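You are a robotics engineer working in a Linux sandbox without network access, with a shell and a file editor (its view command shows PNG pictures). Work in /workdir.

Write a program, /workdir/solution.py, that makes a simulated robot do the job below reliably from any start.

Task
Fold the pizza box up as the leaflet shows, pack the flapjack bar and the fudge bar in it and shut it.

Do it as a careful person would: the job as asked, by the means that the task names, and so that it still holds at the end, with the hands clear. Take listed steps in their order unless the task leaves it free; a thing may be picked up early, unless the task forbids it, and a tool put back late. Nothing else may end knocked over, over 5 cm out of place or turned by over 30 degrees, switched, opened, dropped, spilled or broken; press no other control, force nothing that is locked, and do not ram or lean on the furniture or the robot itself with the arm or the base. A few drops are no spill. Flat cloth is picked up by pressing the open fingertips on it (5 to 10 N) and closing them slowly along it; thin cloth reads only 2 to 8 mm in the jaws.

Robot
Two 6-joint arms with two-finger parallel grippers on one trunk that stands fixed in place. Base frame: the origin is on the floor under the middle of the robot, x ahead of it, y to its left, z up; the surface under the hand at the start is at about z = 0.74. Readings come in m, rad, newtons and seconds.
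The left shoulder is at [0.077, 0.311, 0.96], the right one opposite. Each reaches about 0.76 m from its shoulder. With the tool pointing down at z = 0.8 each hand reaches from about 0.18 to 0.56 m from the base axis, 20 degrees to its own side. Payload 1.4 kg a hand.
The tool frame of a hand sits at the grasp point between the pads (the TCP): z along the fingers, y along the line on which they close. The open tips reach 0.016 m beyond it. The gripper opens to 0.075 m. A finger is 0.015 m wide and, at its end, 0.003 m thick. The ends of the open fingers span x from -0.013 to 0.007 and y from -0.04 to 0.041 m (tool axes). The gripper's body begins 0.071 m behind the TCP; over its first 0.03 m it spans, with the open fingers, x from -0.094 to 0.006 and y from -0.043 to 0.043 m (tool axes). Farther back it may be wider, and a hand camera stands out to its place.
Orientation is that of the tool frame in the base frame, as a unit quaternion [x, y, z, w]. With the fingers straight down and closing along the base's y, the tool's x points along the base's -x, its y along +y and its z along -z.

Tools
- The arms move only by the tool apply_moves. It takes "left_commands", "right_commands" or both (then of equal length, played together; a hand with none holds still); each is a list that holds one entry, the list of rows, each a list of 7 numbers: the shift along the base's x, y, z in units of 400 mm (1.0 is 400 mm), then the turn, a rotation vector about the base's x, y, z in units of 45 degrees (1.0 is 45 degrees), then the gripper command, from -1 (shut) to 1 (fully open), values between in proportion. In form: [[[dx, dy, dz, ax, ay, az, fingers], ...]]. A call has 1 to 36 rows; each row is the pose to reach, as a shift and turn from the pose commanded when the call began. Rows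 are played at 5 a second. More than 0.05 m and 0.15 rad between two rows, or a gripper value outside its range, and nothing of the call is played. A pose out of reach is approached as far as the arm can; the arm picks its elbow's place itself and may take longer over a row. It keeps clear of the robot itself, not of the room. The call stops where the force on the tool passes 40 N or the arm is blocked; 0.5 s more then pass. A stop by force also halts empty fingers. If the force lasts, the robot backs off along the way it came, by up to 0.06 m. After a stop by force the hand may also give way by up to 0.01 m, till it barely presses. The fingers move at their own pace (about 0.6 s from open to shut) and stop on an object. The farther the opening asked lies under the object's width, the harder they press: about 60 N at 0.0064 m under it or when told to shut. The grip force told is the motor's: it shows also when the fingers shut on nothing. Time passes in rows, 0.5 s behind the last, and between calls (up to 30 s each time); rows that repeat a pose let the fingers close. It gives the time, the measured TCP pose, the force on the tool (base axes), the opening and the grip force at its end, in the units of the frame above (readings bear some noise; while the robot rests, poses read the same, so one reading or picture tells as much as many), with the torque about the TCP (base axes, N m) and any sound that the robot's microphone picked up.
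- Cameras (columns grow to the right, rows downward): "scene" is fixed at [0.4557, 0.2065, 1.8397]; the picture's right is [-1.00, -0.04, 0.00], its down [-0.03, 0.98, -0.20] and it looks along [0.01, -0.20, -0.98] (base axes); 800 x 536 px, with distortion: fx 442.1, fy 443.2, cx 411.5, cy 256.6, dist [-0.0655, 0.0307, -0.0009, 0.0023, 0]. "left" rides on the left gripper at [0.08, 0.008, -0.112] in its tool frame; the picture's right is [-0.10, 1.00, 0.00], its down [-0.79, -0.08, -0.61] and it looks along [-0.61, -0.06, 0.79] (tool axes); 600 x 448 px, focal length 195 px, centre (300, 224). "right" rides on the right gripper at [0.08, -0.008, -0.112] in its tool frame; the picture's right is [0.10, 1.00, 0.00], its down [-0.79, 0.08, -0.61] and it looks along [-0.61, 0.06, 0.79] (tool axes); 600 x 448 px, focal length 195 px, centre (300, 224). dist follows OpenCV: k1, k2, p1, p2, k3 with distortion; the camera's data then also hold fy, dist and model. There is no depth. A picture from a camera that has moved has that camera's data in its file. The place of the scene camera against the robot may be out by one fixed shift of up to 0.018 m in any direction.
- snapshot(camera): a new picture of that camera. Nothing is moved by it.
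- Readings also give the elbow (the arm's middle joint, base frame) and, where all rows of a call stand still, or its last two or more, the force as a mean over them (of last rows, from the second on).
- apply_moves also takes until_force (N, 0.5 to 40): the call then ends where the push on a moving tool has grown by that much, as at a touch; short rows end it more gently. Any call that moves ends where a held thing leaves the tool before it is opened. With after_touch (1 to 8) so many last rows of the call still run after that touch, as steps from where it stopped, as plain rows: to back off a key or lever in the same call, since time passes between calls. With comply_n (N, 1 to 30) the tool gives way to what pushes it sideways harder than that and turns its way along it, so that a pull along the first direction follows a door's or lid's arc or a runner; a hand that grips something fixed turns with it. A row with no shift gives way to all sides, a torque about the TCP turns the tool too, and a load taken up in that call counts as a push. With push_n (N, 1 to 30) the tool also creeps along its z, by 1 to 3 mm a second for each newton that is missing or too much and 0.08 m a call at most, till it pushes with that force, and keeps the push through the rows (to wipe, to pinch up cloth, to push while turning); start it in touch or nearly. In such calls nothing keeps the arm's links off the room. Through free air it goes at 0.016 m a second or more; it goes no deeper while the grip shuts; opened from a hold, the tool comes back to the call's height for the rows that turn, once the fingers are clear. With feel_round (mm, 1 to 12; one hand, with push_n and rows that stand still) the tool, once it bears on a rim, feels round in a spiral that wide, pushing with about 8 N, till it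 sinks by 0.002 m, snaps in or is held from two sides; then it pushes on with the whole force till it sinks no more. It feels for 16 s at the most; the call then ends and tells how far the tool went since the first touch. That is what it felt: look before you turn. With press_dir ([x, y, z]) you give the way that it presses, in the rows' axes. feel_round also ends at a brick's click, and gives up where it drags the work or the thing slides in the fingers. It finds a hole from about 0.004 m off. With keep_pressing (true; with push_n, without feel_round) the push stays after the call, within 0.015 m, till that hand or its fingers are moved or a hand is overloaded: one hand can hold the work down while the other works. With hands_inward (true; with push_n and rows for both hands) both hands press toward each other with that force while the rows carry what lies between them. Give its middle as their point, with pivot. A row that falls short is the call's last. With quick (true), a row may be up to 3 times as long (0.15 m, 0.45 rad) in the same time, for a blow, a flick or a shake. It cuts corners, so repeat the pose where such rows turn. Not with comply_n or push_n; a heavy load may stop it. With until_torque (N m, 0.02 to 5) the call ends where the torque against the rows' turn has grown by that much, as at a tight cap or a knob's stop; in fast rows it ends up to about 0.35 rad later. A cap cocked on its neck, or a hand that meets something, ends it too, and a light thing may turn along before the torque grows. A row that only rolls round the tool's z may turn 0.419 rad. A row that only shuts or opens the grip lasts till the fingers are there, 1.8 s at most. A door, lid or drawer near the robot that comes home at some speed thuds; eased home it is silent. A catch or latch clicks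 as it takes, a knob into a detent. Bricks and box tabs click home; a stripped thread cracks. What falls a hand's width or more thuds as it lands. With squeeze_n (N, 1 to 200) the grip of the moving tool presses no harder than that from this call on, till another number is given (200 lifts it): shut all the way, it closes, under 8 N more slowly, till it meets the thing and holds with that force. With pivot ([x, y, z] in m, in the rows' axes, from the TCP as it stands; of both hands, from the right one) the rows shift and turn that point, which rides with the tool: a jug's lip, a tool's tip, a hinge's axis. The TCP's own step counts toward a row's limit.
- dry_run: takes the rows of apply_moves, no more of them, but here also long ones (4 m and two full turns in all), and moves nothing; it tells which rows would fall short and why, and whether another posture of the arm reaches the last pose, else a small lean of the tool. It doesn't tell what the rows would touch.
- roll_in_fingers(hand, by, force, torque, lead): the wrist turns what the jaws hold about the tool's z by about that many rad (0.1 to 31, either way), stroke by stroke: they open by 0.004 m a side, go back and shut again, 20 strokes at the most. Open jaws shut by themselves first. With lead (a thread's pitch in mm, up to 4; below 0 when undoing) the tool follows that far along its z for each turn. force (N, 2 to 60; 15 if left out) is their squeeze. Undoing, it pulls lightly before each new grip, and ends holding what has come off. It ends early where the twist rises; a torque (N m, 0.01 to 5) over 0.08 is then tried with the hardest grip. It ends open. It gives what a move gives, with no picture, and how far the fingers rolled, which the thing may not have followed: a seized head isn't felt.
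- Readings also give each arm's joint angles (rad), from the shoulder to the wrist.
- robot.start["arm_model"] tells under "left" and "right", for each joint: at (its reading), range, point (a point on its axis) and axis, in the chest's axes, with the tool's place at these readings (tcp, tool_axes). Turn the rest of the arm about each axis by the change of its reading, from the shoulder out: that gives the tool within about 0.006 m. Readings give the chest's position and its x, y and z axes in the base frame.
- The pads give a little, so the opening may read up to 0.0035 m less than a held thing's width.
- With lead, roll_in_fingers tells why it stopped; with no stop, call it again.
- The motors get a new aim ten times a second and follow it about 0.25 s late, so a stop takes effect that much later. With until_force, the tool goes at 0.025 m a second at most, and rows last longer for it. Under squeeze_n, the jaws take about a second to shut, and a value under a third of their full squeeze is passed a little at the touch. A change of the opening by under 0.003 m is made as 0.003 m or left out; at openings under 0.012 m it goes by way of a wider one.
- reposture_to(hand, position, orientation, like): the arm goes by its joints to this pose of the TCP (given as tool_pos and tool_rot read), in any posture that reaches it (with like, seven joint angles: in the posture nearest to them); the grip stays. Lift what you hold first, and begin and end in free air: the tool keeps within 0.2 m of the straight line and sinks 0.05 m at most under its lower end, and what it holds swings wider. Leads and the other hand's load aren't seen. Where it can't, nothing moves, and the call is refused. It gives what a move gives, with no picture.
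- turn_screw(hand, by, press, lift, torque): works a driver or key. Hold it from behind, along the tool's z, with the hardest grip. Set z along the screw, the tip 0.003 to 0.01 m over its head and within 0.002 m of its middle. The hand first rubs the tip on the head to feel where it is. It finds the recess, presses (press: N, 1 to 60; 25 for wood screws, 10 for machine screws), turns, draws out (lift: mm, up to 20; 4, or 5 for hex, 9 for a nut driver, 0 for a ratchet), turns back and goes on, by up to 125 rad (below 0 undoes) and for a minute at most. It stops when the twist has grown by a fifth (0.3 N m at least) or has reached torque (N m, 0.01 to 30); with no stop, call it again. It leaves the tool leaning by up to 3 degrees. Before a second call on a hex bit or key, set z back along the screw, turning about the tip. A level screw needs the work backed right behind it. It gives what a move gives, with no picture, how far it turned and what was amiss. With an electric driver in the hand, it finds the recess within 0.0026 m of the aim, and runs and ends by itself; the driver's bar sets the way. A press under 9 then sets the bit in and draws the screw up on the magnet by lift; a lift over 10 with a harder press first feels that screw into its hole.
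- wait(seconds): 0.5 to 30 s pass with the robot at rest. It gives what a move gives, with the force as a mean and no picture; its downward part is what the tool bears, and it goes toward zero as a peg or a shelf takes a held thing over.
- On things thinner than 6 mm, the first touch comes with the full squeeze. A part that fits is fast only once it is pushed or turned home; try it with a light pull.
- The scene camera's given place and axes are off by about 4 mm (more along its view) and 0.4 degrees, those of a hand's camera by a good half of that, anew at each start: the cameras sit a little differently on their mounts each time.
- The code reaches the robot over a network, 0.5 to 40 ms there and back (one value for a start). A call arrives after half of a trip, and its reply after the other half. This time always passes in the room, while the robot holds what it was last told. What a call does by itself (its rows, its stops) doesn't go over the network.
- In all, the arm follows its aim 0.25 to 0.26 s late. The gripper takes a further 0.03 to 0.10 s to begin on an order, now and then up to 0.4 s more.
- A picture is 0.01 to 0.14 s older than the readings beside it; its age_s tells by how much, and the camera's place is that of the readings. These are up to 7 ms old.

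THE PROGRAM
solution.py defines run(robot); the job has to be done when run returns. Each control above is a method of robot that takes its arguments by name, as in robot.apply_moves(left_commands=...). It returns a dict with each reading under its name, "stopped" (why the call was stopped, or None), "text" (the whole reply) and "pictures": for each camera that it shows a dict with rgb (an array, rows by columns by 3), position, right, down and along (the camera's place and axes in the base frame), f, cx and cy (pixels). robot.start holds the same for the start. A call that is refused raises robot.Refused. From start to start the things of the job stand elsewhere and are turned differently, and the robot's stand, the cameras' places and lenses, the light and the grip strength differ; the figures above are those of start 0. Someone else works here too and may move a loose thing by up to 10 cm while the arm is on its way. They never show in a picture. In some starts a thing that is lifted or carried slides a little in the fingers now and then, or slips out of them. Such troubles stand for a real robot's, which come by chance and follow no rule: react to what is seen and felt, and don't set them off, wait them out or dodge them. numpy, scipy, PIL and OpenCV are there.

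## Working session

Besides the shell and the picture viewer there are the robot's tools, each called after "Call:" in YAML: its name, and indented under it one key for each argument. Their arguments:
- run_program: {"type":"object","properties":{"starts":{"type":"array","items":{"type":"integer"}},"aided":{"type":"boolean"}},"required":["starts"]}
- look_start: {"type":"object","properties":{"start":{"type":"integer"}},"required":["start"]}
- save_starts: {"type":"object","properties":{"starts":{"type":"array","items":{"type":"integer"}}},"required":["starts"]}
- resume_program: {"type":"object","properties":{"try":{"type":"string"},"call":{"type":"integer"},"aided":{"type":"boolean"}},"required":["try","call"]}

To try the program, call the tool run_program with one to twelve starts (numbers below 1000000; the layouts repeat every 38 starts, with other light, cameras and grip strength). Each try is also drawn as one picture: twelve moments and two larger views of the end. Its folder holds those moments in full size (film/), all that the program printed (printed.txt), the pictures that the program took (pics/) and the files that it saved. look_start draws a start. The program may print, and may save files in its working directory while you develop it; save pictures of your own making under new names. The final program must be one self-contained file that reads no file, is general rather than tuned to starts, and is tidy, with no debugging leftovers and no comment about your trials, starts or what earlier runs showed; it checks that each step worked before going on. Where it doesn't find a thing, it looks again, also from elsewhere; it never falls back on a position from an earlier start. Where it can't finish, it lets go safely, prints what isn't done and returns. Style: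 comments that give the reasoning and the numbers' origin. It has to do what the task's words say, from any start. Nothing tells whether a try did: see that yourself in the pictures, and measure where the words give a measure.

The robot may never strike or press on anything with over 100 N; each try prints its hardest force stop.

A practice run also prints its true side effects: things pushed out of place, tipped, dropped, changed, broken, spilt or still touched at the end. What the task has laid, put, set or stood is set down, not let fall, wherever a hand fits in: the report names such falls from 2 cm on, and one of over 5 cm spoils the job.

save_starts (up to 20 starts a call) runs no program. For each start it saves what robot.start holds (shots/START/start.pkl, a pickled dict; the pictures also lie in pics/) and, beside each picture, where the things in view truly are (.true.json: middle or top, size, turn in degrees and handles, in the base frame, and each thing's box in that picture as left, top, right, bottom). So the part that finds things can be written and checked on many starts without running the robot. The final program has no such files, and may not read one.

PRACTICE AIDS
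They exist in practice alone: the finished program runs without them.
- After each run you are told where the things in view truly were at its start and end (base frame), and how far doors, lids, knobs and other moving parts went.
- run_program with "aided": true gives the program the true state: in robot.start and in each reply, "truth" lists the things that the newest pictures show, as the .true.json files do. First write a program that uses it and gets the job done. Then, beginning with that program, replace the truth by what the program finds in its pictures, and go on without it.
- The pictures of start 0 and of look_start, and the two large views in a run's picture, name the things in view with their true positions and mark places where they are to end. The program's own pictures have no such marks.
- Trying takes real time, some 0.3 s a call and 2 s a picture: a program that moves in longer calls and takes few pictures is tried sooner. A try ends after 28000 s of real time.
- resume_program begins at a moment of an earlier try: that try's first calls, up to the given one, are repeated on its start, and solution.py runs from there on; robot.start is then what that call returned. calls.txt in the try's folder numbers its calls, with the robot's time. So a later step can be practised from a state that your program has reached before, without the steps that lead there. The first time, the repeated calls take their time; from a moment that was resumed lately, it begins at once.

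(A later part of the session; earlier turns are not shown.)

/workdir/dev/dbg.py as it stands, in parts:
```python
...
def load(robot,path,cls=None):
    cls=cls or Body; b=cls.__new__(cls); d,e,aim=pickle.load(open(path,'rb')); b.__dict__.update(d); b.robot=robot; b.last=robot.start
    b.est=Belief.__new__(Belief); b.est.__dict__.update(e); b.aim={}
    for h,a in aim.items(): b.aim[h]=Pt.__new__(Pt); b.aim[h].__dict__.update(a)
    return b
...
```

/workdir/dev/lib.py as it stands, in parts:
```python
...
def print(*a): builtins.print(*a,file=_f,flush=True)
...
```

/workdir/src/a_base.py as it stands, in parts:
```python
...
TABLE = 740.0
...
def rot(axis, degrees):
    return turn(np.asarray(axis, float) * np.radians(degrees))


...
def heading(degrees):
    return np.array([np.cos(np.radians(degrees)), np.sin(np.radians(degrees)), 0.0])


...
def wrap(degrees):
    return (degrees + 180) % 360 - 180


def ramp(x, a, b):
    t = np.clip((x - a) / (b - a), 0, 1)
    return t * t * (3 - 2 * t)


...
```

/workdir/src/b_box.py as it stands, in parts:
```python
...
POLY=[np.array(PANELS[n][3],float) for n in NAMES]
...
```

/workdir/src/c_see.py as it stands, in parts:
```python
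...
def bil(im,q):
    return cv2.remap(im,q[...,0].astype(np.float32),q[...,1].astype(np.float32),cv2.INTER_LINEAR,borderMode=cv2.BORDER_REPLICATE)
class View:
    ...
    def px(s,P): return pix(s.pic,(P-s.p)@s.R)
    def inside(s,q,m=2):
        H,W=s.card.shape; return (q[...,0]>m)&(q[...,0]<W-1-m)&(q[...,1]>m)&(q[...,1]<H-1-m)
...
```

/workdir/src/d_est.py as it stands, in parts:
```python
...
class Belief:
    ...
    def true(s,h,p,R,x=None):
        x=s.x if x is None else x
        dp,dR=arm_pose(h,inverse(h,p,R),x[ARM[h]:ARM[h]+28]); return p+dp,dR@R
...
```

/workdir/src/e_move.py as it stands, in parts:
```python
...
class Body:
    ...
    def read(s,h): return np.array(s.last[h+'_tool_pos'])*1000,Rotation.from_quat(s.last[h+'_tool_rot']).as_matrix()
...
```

View /workdir/view/a.jpg

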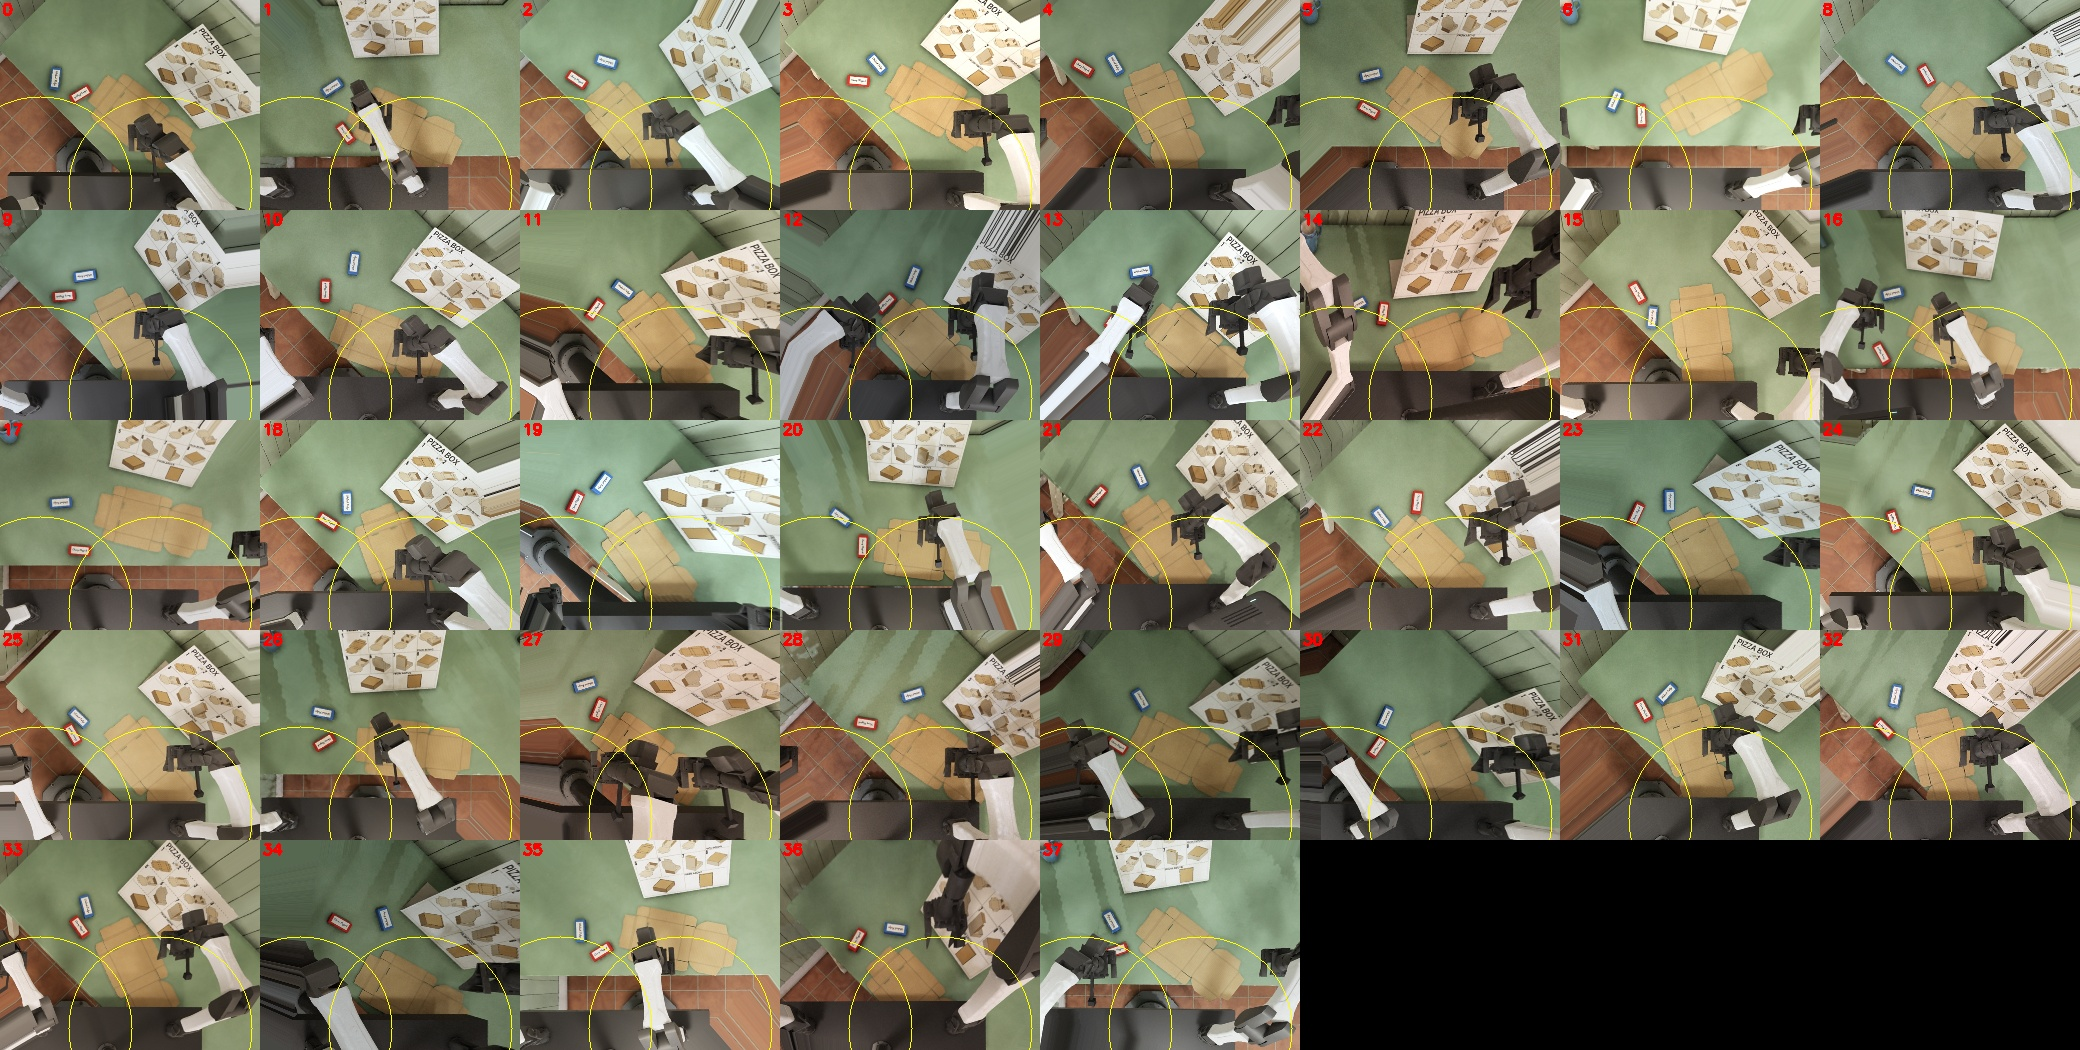

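View /workdir/runs/019_start2/film.png

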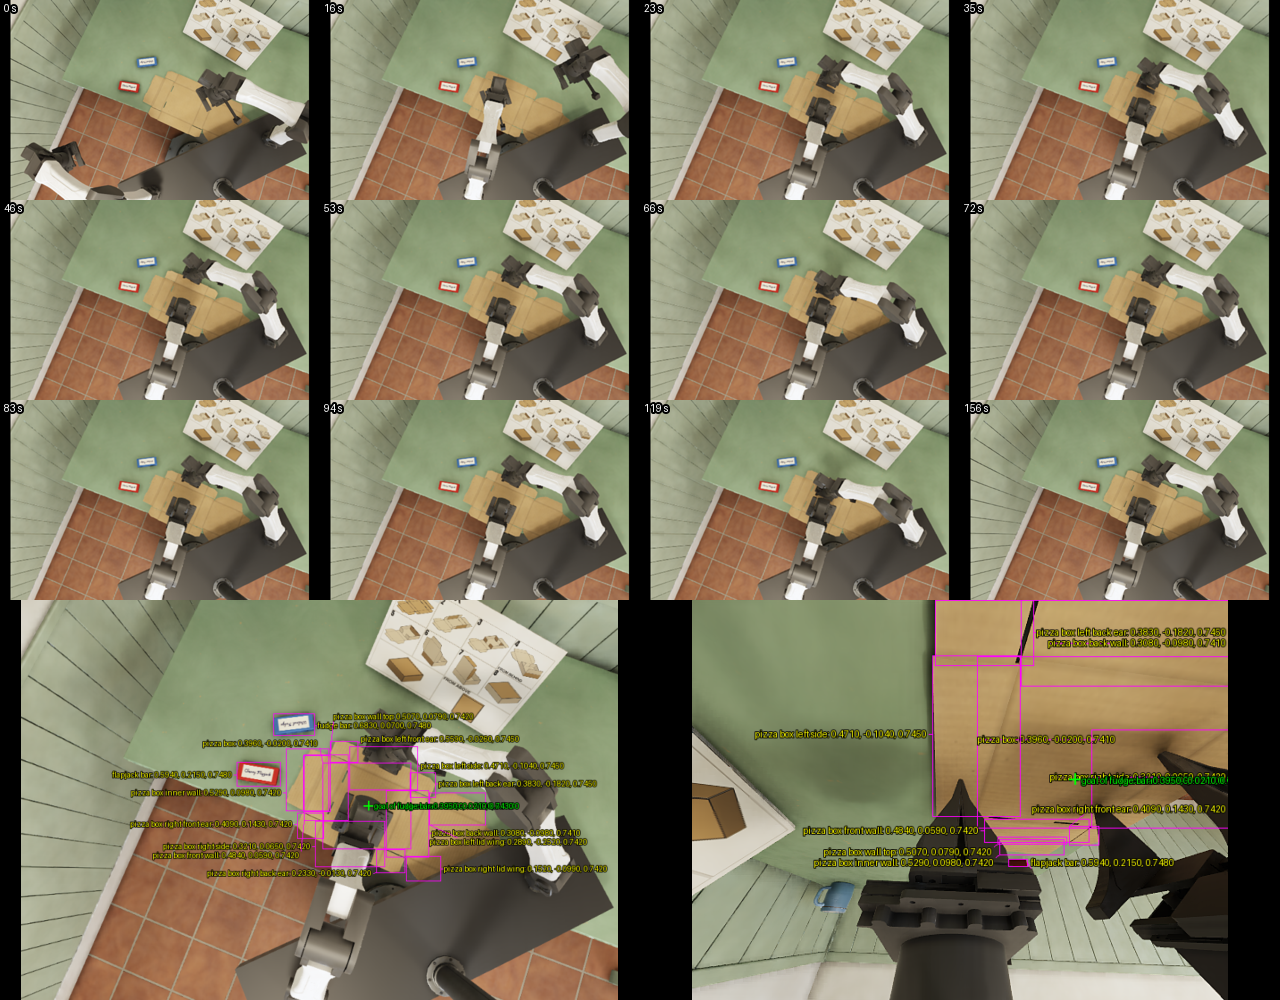

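```bash
cd /workdir; cat dev/leaf.py; cat runs/019_start2/out.txt | cut -c1-200; python3 -c "
import json;print(json.dumps(json.load(open([f for f in __import__('glob').glob('shots/2/pics/*scene*.true.json')][0])),indent=None)[:5000])"
```

```text
import pickle,cv2,numpy as np
st=pickle.load(open('shots/27/start.pkl','rb'))
im=st['pictures']['scene']['rgb'][:,:,::-1]
print({k:v for k,v in st['pictures']['scene'].items() if k!='rgb'})
print({k:v for k,v in st['pictures']['left'].items() if k!='rgb'})
cv2.imwrite('view/a.png',cv2.resize(im[0:290,150:470],None,fx=4,fy=4,interpolation=cv2.INTER_CUBIC))
  see 1 right  True 267 0.88  B393,-17,41
  see 2 right  True 262 0.90  B393,-17,41
  see 3 left  True 242 0.60  B393,-17,41
  see 4 left  True 278 0.77  B393,-17,41
  see 5 left  True 308 0.79  B393,-17,41
 l -3,57,-1 aim 0,50,3 dR 1,0,0 F 0,5,27 w75/0 |  B393,-17,41
  see 6 right  True 166 0.76  B393,-17,41
   !!  ['the left forearm leant on something, up to 7 N']
   !!  ['the left forearm leant on something, up to 7 N']
   !!  ['the right forearm leant on something, up to 5 N']
3:75.1/0=0.0 3:74.5/0=0.0 3:69.6/9=0.0 -24:31.9/0=0.1 -24:74.2/0=0.1 0:75.1/0=0.1
3:75.1/0=0.1 3:74.5/0=0.1 3:68.4/16=0.1 -24:44.4/0=7.7 -24:73.9/0=7.7 0:74.5/0=7.7
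-9,-70,5=7.7 -10,-54,0=6.7 -10,-53,1=7.5 -10,-52,9=15.7 -10,-49,18=25.6 -8,-19,33=8.5 -10,0,37=8.5
CHECKPOINT a t 47.9
28
120 -10,19,36=8.5  wait1=8.5 -12,-29,31=8.5 wait1=8.5 side-=8 B394,-18,41
140 -8,29,30=8.5  wait1=8.5 -11,-29,31=8.5 wait1=8.5 side-=8 B394,-18,41
160 -9,36,20=8.5  wait1=8.5 -11,-29,31=8.5 wait1=8.5 side-=8 B394,-18,41
180 -8,41,7=8.5 -12,40,1=8.5 wait1=8.5 -13,-29,30=8.5 wait1=8.5 side-=8 B395,-18,42
180 -9,42,7=8.5 -14,42,1=8.5 wait1=8.5 -12,-29,30=8.5 wait1=8.5 side-=8 B395,-19,42
-9,41,7=8.5 -15,40,1=8.5 wait20=8.5
  see 7 right  True 118 0.92 side-=8 B395,-19,42
  see 8 left  True 231 0.72 side-=8 B395,-19,42
-12,-29,30=8.5 wait1=8.5 wait30=8.5
  see 9 right  True 112 0.77 side-=8 B396,-20,41
  see 10 left  True 247 0.71 side-=8 B396,-20,41
CHECKPOINT b t 155.5
{"time_s": 0.0, "things": [{"name": "pizza box", "centre": [0.393, -0.017, 0.741], "size": [0.173, 0.183, 0.003], "yaw": 131.0, "tilt": 0, "foot_top_z": [0.74, 0.743], "box": [403, 220, 513, 336]}, {"name": "flapjack bar", "centre": [0.594, 0.215, 0.748], "size": [0.11, 0.048, 0.017], "yaw": -124.0, "tilt": 0, "foot_top_z": [0.74, 0.757], "box": [289, 217, 347, 249]}, {"name": "pizza box inside", "top": [0.392, -0.018, 0.743], "size": [0.146, 0.146], "yaw": 131.0}, {"name": "fudge bar", "centre": [0.683, 0.07, 0.748], "size": [0.11, 0.048, 0.017], "yaw": 73.0, "tilt": 0, "foot_top_z": [0.74, 0.757], "box": [338, 152, 393, 181]}, {"name": "pizza box back wall", "centre": [0.304, -0.095, 0.741], "moves": "turns", "axis": [-0.66, 0.75, 0.0], "pivot": [0.324, -0.077, 0.741], "now": -0.0, "shut_open": [90.0, 0.0], "box": [487, 261, 540, 347]}, {"name": "pizza box left back ear", "centre": [0.379, -0.179, 0.741], "handles": [[0.355, -0.186, 0.741]], "moves": "turns", "axis": [-0.66, 0.75, 0.0],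 "pivot": [0.402, -0.16, 0.741], "now": 0.0, "shut_open": [90.0, 0.0]}, {"name": "pizza box lid", "centre": [0.219, -0.169, 0.741], "moves": "turns", "axis": [-0.66, 0.75, 0.0], "pivot": [0.284, -0.112, 0.741], "now": 0.0, "shut_open": [90.0, 0.0], "box": [514, 279, 624, 365]}, {"name": "pizza box right back ear", "centre": [0.23, -0.009, 0.741], "handles": [[0.216, -0.028, 0.741]], "moves": "turns", "axis": [-0.66, 0.75, 0.0], "pivot": [0.251, 0.011, 0.741], "now": 0.0, "shut_open": [90.0, 0.0], "box": [476, 336, 513, 367]}, {"name": "pizza box left lid wing", "centre": [0.284, -0.249, 0.741], "handles": [[0.286, -0.269, 0.741]], "moves": "turns", "axis": [-0.75, -0.66, 0.0], "pivot": [0.273, -0.231, 0.741], "now": 0.0, "shut_open": [90.0, 0.0], "box": [567, 266, 621, 303]}, {"name": "pizza box right lid wing", "centre": [0.149, -0.094, 0.741], "handles": [[0.129, -0.09, 0.741]], "moves": "turns", "axis": [0.75, 0.66, 0.0], "pivot": [0.165, -0.108, 0.741], "now": 0.0, "shut_open": [90.0, 0.0], "box": [515, 346, 558, 378]}, {"name": "pizza box left side", "centre": [0.467, -0.102, 0.741], "moves": "turns", "axis": [-0.75, -0.66, 0.0], "pivot": [0.45, -0.082, 0.741], "now": -0.0, "shut_open": [90.0, 0.0], "box": [440, 198, 516, 246]}, {"name": "pizza box right side", "centre": [0.318, 0.068, 0.741], "moves": "turns", "axis": [0.75, 0.66, 0.0], "pivot": [0.336, 0.048, 0.741], "now": -0.0, "shut_open": [90.0, 0.0], "box": [393, 297, 486, 359]}, {"name": "pizza box lid flap", "centre": [0.138, -0.241, 0.741], "handles": [[0.126, -0.251, 0.741]], "moves": "turns", "axis": [-0.66, 0.75, 0.0], "pivot": [0.154, -0.226, 0.741], "now": 0.0, "shut_open": [90.0, 0.0], "box": [611, 307, 641, 339]}, {"name": "pizza box front wall", "centre": [0.482, 0.061, 0.741], "moves": "turns", "axis":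 [0.66, -0.75, 0.0], "pivot": [0.462, 0.044, 0.741], "now": -0.0, "shut_open": [90.0, 0.0], "box": [379, 209, 438, 297]}, {"name": "pizza box left front ear", "centre": [0.556, -0.024, 0.741], "handles": [[0.566, -0.001, 0.741]], "moves": "turns", "axis": [0.66, -0.75, 0.0], "pivot": [0.534, -0.044, 0.741], "now": -0.0, "shut_open": [90.0, 0.0], "box": [414, 191, 450, 219]}, {"name": "pizza box right front ear", "centre": [0.407, 0.146, 0.741], "handles": [[0.426, 0.157, 0.741]], "moves": "turns", "axis": [0.66, -0.75, 0.0], "pivot": [0.384, 0.127, 0.741], "now": -0.0, "shut_open": [90.0, 0.0], "box": [369, 287, 404, 321]}]}
```

```bash
cd /workdir; cat > dev/t9.py <<'EOF'
import pickle,glob,json,sys
exec(''.join(open(f).read() for f in sorted(glob.glob('src/[a-d]_*.py'))))
for k in (0,1,4,12,19,23,28,34):
    s=pickle.load(open(f'shots/{k}/start.pkl','rb')); pic=s['pictures']['scene']; vw=View(pic)
    T=json.load(open(glob.glob(f'shots/{k}/pics/*scene*.true.json')[0]))['things']
    t={x['name']:x for x in T}; print(k,[n for n in t if 'pizza' not in n])
    c=np.array(t['pizza box']['centre'])*1000; R=rot(Z,t['pizza box']['yaw']-90)
    for n,P in (('card',c+R@[0,0,0]),('tab',c+R@[270,-150,0]),('floor',np.array([250,350,740])),('leaf',c+R@[0,-330,0]),('red',np.array(t['flapjack bar']['centre'])*1000+heading(t['flapjack bar']['yaw'])*50 if 'flapjack bar' in t else c),('blue',np.array(t['fudge bar']['centre'])*1000+heading(t['fudge bar']['yaw'])*50 if 'fudge bar' in t else c)):
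        q=vw.px(P).round().astype(int); q=np.clip(q,0,[799,535]); print('  ',n,pic['rgb'][q[1],q[0]],'h%.0f s%.2f'%(vw.h[q[1],q[0]],vw.sat[q[1],q[0]]),end='')
    print()
ims=[pickle.load(open(f'shots/{k}/start.pkl','rb'))['pictures']['scene']['rgb'][...,::-1] for k in (4,17,19,23)]
cv2.imwrite('view/a.jpg',np.vstack([np.hstack(ims[:2]),np.hstack(ims[2:])]))
EOF
python3 dev/t9.py; cat runs/019_start2/printed.txt | cut -c1-400 | tail -30
```

```text
0 ['flapjack bar', 'fudge bar']
   card [182 152 100] h23 s0.45   tab [128 144 109] h-23 s0.30   floor [153 105  76] h49 s0.48   leaf [182 167 134] h23 s0.23   red [174  41  32] h80 s1.38   blue [ 47  80 127] h-131 s0.65
1 ['flapjack bar', 'fudge bar']
   card [49 43 39] h44 s0.17   tab [129 142 107] h-19 s0.28   floor [131 145 112] h-21 s0.29   leaf [122 133 102] h-18 s0.28   red [182  49  37] h79 s1.26   blue [ 74  99 133] h-136 s0.35
4 ['flapjack bar', 'fudge bar', 'leaflet', 'damson jam jar', 'lemon curd jar']
   card [177 150 104] h24 s0.39   tab [112 128  97] h-26 s0.30   floor [146  98  72] h52 s0.49   leaf [205 200 191] h28 s0.05   red [164  36  29] h82 s1.45   blue [ 63 103 155] h-131 s0.62
12 ['flapjack bar', 'fudge bar', 'leaflet']
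   card [148 127  92] h25 s0.35   tab [ 85 103  83] h-42 s0.28   floor [159 159 158] h13 s0.01   leaf [177 169 151] h22 s0.12   red [49 47 45] h33 s0.06   blue [50 73 92] h-122 s0.43
19 ['flapjack bar', 'fudge bar']
   card [216 201 157] h17 s0.25   tab [158 186 158] h-46 s0.23   floor [148 156 158] h-108 s0.05   leaf [236 244 245] h-100 s0.03   red [132  31  28] h84 s1.28   blue [ 46  89 145] h-128 s0.74
23 ['flapjack bar', 'fudge bar', 'leaflet']
   card [169 151 107] h17 s0.35   tab [180 187 184] h-68 s0.04   floor [87 84 78] h23 s0.07   leaf [156 133  84] h20 s0.46   red [166 108  99] h80 s0.41   blue [ 55  99 158] h-130 s0.72
28 ['flapjack bar', 'fudge bar']
   card [185 146  91] h27 s0.50   tab [48 67 83] h-124 s0.33   floor [146  97  76] h57 s0.46   leaf [200 189 176] h38 s0.09   red [179  43  35] h81 s1.39   blue [ 70 109 167] h-134 s0.58
34 ['flapjack bar', 'fudge bar', 'leaflet']
   card [135 112  73] h24 s0.44   tab [102 116  90] h-27 s0.27   floor [62 62 60] h9 s0.03   leaf [160 158 151] h12 s0.05   red [170 168 156] h8 s0.07   blue [36 62 97] h-131 s0.64
```

View /workdir/view/a.jpg

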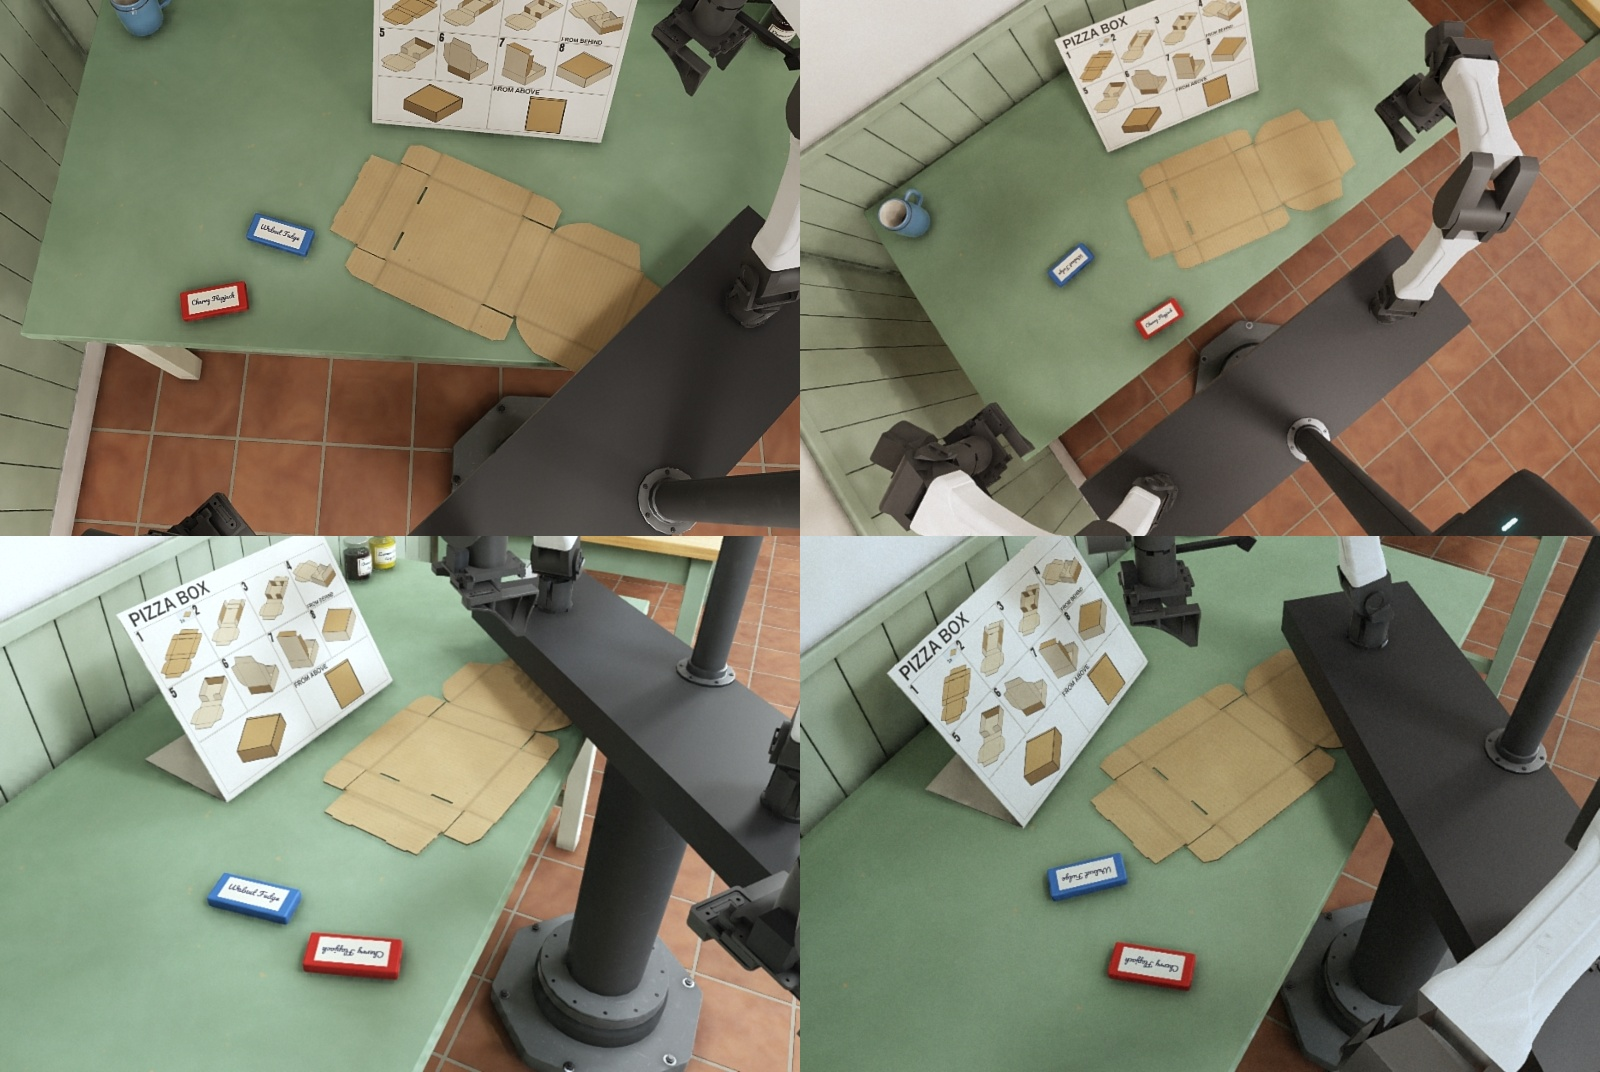

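```bash
cd /workdir; cat > src/c_tour.py <<'EOF'
# ---------------------------------------------------------------- finding things in the scene picture
CELL = 4.0
MAP_X, MAP_Y = np.arange(-100, 1000, CELL), np.arange(-800, 600, CELL)
BAR = np.array([110.0, 48.0, 17.0])
SHEET = np.array([420.0, 135.0, 265.0])


def band(vw, hue, half, sat):
    """How surely each pixel has this hue (degrees, in View's sense) and at least this saturation."""
    return (ramp(-abs(wrap(vw.h - hue)), -half - 6, -half + 6) * ramp(vw.sat, 0.7 * sat, 1.2 * sat) * ramp(vw.val, 35, 60)).astype(np.float32)


def colours(vw):
    return {'table': band(vw, vw.hue - 58, 32, 0.16), 'floor': band(vw, vw.hue + 34, 15, 0.33) * (1 - ramp(vw.sat, 0.8, 1.0)).astype(np.float32),
            'flapjack': band(vw, 82, 14, 0.85), 'fudge': band(vw, -130, 22, 0.38),
            'white': ((1 - ramp(vw.sat, 0.13, 0.2)) * ramp(vw.val, 105, 140)).astype(np.float32)}


def lookup(vw, image, P):
    """The image's values at points of the room; 0 outside the picture."""
    flat = P.reshape(-1, P.shape[-2], 3)
    q = vw.px(flat)
    return (bil(image, q) * (vw.inside(q) & ((flat - vw.p) @ vw.R[:, 2] > 30))).reshape(P.shape[:-1]).astype(np.float32)


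def from_above(vw, image, z=TABLE):
    x, y = np.meshgrid(MAP_X, MAP_Y, indexing='ij')
    return lookup(vw, image, np.stack([x, y, 0 * x + z], -1))


def stencil(polygons, yaw, half):
    out = np.zeros((2 * half + 1, 2 * half + 1), np.uint8)
    for P in polygons:
        q = (np.asarray(P) @ rot(Z, yaw)[:2, :2].T / CELL + half)[:, ::-1]
        cv2.fillPoly(out, [np.round(q * 16).astype(np.int32)], 1, shift=4)
    return out.astype(np.float32)


def best_place(score_at, yaws):
    best = (-np.inf,)
    for yaw in yaws:
        s = score_at(yaw)
        i, j = np.unravel_index(s.argmax(), s.shape)
        best = max(best, (float(s[i, j]), MAP_X[i], MAP_Y[j], float(yaw)))
    return best


def correlate(image, kernel):
    return cv2.filter2D(image, -1, kernel, borderType=cv2.BORDER_CONSTANT)


def find_blank(vw):
    """Share of the flat blank that shows, and its place and heading: card inside the outline, none around it."""
    C = colours(vw)
    card, bare = from_above(vw, vw.card), from_above(vw, np.maximum(C['table'], C['floor']))

    def score(yaw):
        inner = stencil(POLY, yaw, 100)
        rim = cv2.dilate(inner, np.ones((9, 9), np.uint8)) - inner
        return (correlate(card - 2 * bare, inner) - correlate(card, rim)) / inner.sum()

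    rough = best_place(score, np.arange(0, 360, 8))
    return best_place(score, rough[3] + np.arange(-6, 7, 1.5))


def rectangle(a, b):
    return [[(a / 2, b / 2), (-a / 2, b / 2), (-a / 2, -b / 2), (a / 2, -b / 2)]]


def find_bar(vw, name):
    """A bar shows as a frame of its own colour round a white label."""
    C = colours(vw)
    own, white = (from_above(vw, C[k], TABLE + 13) for k in (name, 'white'))

    def score(yaw):
        label, whole, wider = (stencil(rectangle(BAR[0] + a, BAR[1] + b), yaw, 20) for a, b in ((-26, -18), (0, 0), (30, 30)))
        frame = whole - label
        return np.minimum(correlate(own, (2 * frame - label - 0.7 * (wider - whole)) / frame.sum()) / 2,
                          correlate(white, label / label.sum()) + 0.5)

    rough = best_place(score, np.arange(0, 180, 10))
    return best_place(score, rough[3] + np.arange(-8, 9, 2))


def find_edge(vw):
    """The table's near edge as (heading of its inward normal, distance from the origin): table beyond, floor before."""
    C = colours(vw)
    table, floor = from_above(vw, C['table']), from_above(vw, C['floor'])
    x, y = np.meshgrid(MAP_X, MAP_Y, indexing='ij')
    near = (np.hypot(x - 300, y) < 600)
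    best = (-np.inf,)
    for az in np.arange(-90, 90, 0.5):
        n = heading(az)
        k = ((x * n[0] + y * n[1])[near] / 2 + 500).astype(int)
        a, b = (np.convolve(np.bincount(k, m[near], 1100), np.ones(20))[:1100] for m in (table, floor))
        s = np.minimum(a[20:] - a[:-20], 2 * (b[:-20] - b[20:]))
        best = max(best, (float(s.max()), float(az), (s.argmax() + 1 - 500) * 2.0))
    return best


def find_leaflet(vw):
    """Middle of the sheet's foot and the heading in which it leans back: white within its outline, none outside."""
    C = colours(vw)
    image = cv2.GaussianBlur(C['white'] - C['table'] - 0.3 * vw.card, (0, 0), 1.0)
    a, b = np.linspace(-0.47, 0.47, 14), np.linspace(0.04, 0.96, 8)

    def outline_points(m):
        s, t = m / SHEET[0], m / 297
        return np.r_[np.c_[a, 0 * a - t], np.c_[0 * b + 0.5 + s, b], np.c_[0 * b - 0.5 - s, b]]

    def score(poses, m):
        def at(ab):
            back = np.c_[np.cos(np.radians(poses[:, 2])), np.sin(np.radians(poses[:, 2]))][:, None]
            xy = poses[:, None, :2] + back * ab[:, 1:] * SHEET[1] + back[..., ::-1] * [-1, 1] * ab[:, :1] * SHEET[0]
            return lookup(vw, image, np.dstack([xy, 0 * xy[..., 0] + TABLE + ab[:, 1] * SHEET[2]]))
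        return (at(outline_points(-m)) - at(outline_points(m))).mean(1) + 0.5 * at(outline_points(-60)).mean(1)

    def grid(*ranges):
        return np.stack(np.meshgrid(*ranges), -1).reshape(-1, 3)

    poses = grid(np.arange(250, 900, 25.), np.arange(-650, 400, 25.), np.arange(-100, 60, 8.))
    found = []
    for pose in poses[np.argsort(-score(poses, 25))[:12]]:
        for step, m in ((6, 12), (2, 5)):
            r = np.arange(-3, 4.) * step
            near = pose + grid(r, r, r / 4)
            s = score(near, m)
            pose = near[s.argmax()]
        found.append((float(s.max()), *pose))
    return max(found)
EOF
cat > dev/t9.py <<'EOF'
import pickle,glob,json,sys,time
exec(''.join(open(f).read() for f in sorted(glob.glob('src/[a-d]_*.py'))))
out={}
I=lambda v:','.join('%.0f'%x for x in np.ravel(v))
for k in range(38):
    if k==7: continue
    s=pickle.load(open(f'shots/{k}/start.pkl','rb')); pic=s['pictures']['scene']; vw=View(pic); t0=time.time()
    t={x['name']:x for x in json.load(open(glob.glob(f'shots/{k}/pics/*scene*.true.json')[0]))['things']}
    B=find_blank(vw); E=find_edge(vw); L=find_leaflet(vw); bars={n:find_bar(vw,n) for n in('flapjack','fudge')}
    c=np.array(t['pizza box']['centre'][:2])*1000 if 'pizza box' in t else np.array(B[1:3]); ya=t['pizza box']['yaw']-90 if 'pizza box' in t else B[3]
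    msg='%d B%s e%.2f,%s E%s L%.1f,%s'%(k,I([*c,wrap(ya)]),B[0],I([*(B[1:3]-c),wrap(B[3]-ya)]),I(E),L[0],I(L[1:]))
    if 'leaflet' in t: d=(np.array(t['leaflet']['centre'])*1000-[*L[1:3],0])@rot(Z,L[3]); msg+='(%s)'%I([*d[:2],wrap(t['leaflet']['yaw']-L[3])])
    for n,b in bars.items():
        if n+' bar' in t: x=t[n+' bar']; msg+=' %.2f,%s'%(b[0],I([*(np.array(b[1:3])-np.array(x['centre'][:2])*1000),wrap(2*(b[3]-x['yaw']))/2]))
        else: msg+=' (%.2f)'%b[0]
    print(msg); out[k]=dict(box=(*c,wrap(ya)),edge=E[1:],leaf=L[1:],bars={n:(*np.array(t[n+' bar']['centre'][:2])*1000,t[n+' bar']['yaw']) if n+' bar' in t else b[1:] for n,b in bars.items()})
print(time.time()-t0); pickle.dump(out,open('dev/layouts.pkl','wb'))
EOF
python3 dev/t9.py
```

```text
0 B442,-146,53 e0.69,-2,-2,-2 E1917,-46,168 L1.7,523,-356,-50 0.56,-1,-1,1 0.68,-1,0,1
1 B388,-151,66 e0.68,0,3,-0 E1550,0,222 L2.0,721,-183,2 0.57,-5,2,2 0.55,-3,2,3
2 B393,-17,41 e0.80,3,1,0 E984,-45,178 L2.0,599,-305,-57 0.54,6,1,2 0.62,5,2,1
3 B504,-237,59 e0.80,4,-3,0 E2210,-45,226 L1.7,649,-363,-38 0.66,4,2,-1 0.55,2,1,-1
4 B464,-81,22 e0.92,4,-11,0 E1692,-46,176 L1.9,580,-279,-48(82,7,-90) 0.72,10,-10,-1 0.68,7,-13,0
5 B483,-130,52 e0.85,-3,-6,-1 E1620,0,270 L1.7,732,-241,0 0.73,-2,0,0 0.65,-1,-2,-2
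6 B507,-208,119 e0.96,1,-8,1 E2715,0,274 L1.9,763,-121,-10 0.41,0,-2,-2 0.51,2,-5,-3
8 B397,-204,50 e0.79,3,-8,-0 E2021,-44,232 L1.2,492,-444,-56 0.62,6,-4,2 0.68,3,-3,1
9 B403,-129,26 e0.74,-3,1,1 E1800,-45,172 L1.8,647,-292,-53 0.62,-2,1,0 0.71,-2,3,-1
10 B351,-53,70 e0.73,5,-11,-1 E1337,-46,130 L1.7,530,-327,-34 0.69,12,-11,2 0.66,15,-12,1
11 B389,-167,40 e0.89,3,-13,0 E1454,-45,178 L1.5,516,-325,-52 0.68,6,-7,0 0.66,5,-6,0
12 B374,-202,47 e0.83,-14,-2,-0 E903,-45,214 L1.5,439,-491,-32(105,9,-90) 0.53,-12,0,2 0.73,-12,-2,-1
13 B351,-205,51 e0.83,-7,-11,0 E1285,-45,120 L1.7,441,-335,-42(93,11,-90) 0.13,-7,-11,-4 0.68,-5,-10,2
14 B317,-191,110 e0.87,3,-1,-1 E299,-88,-542 L1.3,576,-171,6 0.67,-1,5,1 0.31,0,3,2
15 B424,-205,8 e0.88,-4,1,0 E1652,-44,222 L1.8,613,-398,-48 0.61,-7,4,3 0.30,-6,4,0
16 B387,-144,68 e0.61,-11,-8,-0 E1376,0,210 L2.0,679,-142,-8 0.55,-11,-3,0 0.54,-12,-7,-1
17 B506,-183,76 e0.96,2,-5,-0 E2669,0,278 L1.7,716,-248,-14 0.54,0,3,-1 0.55,2,1,-1
18 B367,-144,20 e0.63,1,-4,1 E1790,-45,120 L1.6,526,-256,-40 0.67,0,3,0 0.68,1,-1,-1
19 B361,-73,37 e0.87,-17,-27,0 E1381,-46,118 L1.6,528,-229,-55 0.58,-11,-18,1 0.64,-9,-17,0
20 B354,-170,83 e0.67,-2,-10,0 E479,1,180 L2.0,682,-155,-4 0.62,-1,-5,2 0.66,1,-6,0
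21 B404,-72,34 e0.79,8,-12,1 E1577,-45,178 L1.4,611,-308,-51 0.64,10,-10,1 0.61,9,-10,-1
22 B326,-121,46 e0.78,2,-3,0 E1641,-44,122 L1.4,431,-361,-48(90,-2,-90) 0.68,3,-1,0 0.62,2,4,2
23 B352,-190,28 e0.80,-4,-14,-1 E1089,-45,122 L1.7,549,-317,-40(84,8,-89) 0.71,2,-8,1 0.68,1,-11,-1
24 B280,-162,15 e0.61,0,-2,-0 E1415,-45,122 L1.8,605,-312,-44 0.63,0,-1,2 0.56,0,-2,0
25 B379,-199,39 e0.85,-3,-9,1 E1945,-45,178 L1.5,566,-331,-46 0.62,-5,-7,1 0.42,-5,-5,2
26 B404,-175,85 e0.66,8,-9,0 E1290,-0,280 L1.7,698,-163,4 0.54,5,-7,-1 0.53,9,-7,-1
27 B403,-56,55 e0.49,1,-12,-0 E540,-49,142 L1.2,637,-238,-31 0.73,0,-7,0 0.55,1,-7,-1
28 B397,-239,55 e0.74,-1,-1,-0 E2092,-45,226 L1.2,494,-447,-48 0.63,-3,-2,3 0.53,-1,-2,3
29 B406,-162,63 e0.96,6,2,-0 E297,-63,-88 L1.2,475,-395,-42(93,-9,-90) 0.44,7,6,0 0.57,6,7,-3
30 B334,-205,25 e0.73,-6,-3,0 E1532,-44,118 L1.3,387,-382,-51(95,-1,-90) 0.61,-7,0,-1 0.65,-4,-1,-1
31 B436,-156,19 e0.81,16,4,0 E1519,-46,224 L1.3,579,-394,-25 0.67,17,5,-3 0.69,18,5,1
32 B399,-108,14 e0.78,-3,4,0 E1572,-45,164 L1.5,601,-241,-32 0.67,-7,8,3 0.62,-2,7,-2
33 B396,-158,26 e0.83,4,2,-0 E1725,-45,122 L1.3,584,-225,-48(94,-6,-90) 0.61,6,4,0 0.49,4,2,-1
34 B268,-172,61 e0.78,-4,-16,0 E213,-40,136 L1.5,509,-348,-42(84,5,-90) 0.72,-2,-11,-3 0.57,1,-13,-4
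35 B505,-211,78 e0.80,3,-1,0 E1403,0,324 L1.9,742,-329,9 0.58,-2,6,-2 0.60,1,5,2
36 B255,-121,42 e0.52,13,-7,1 E1339,-44,132 L0.9,475,-322,-54(84,-5,-91) 0.60,11,-4,0 0.52,11,-5,4
37 B470,-183,53 e0.94,6,-5,-2 E1460,-0,280 L1.9,765,-129,9 0.36,8,-2,0 0.71,8,-5,0
1.8541343212127686
```

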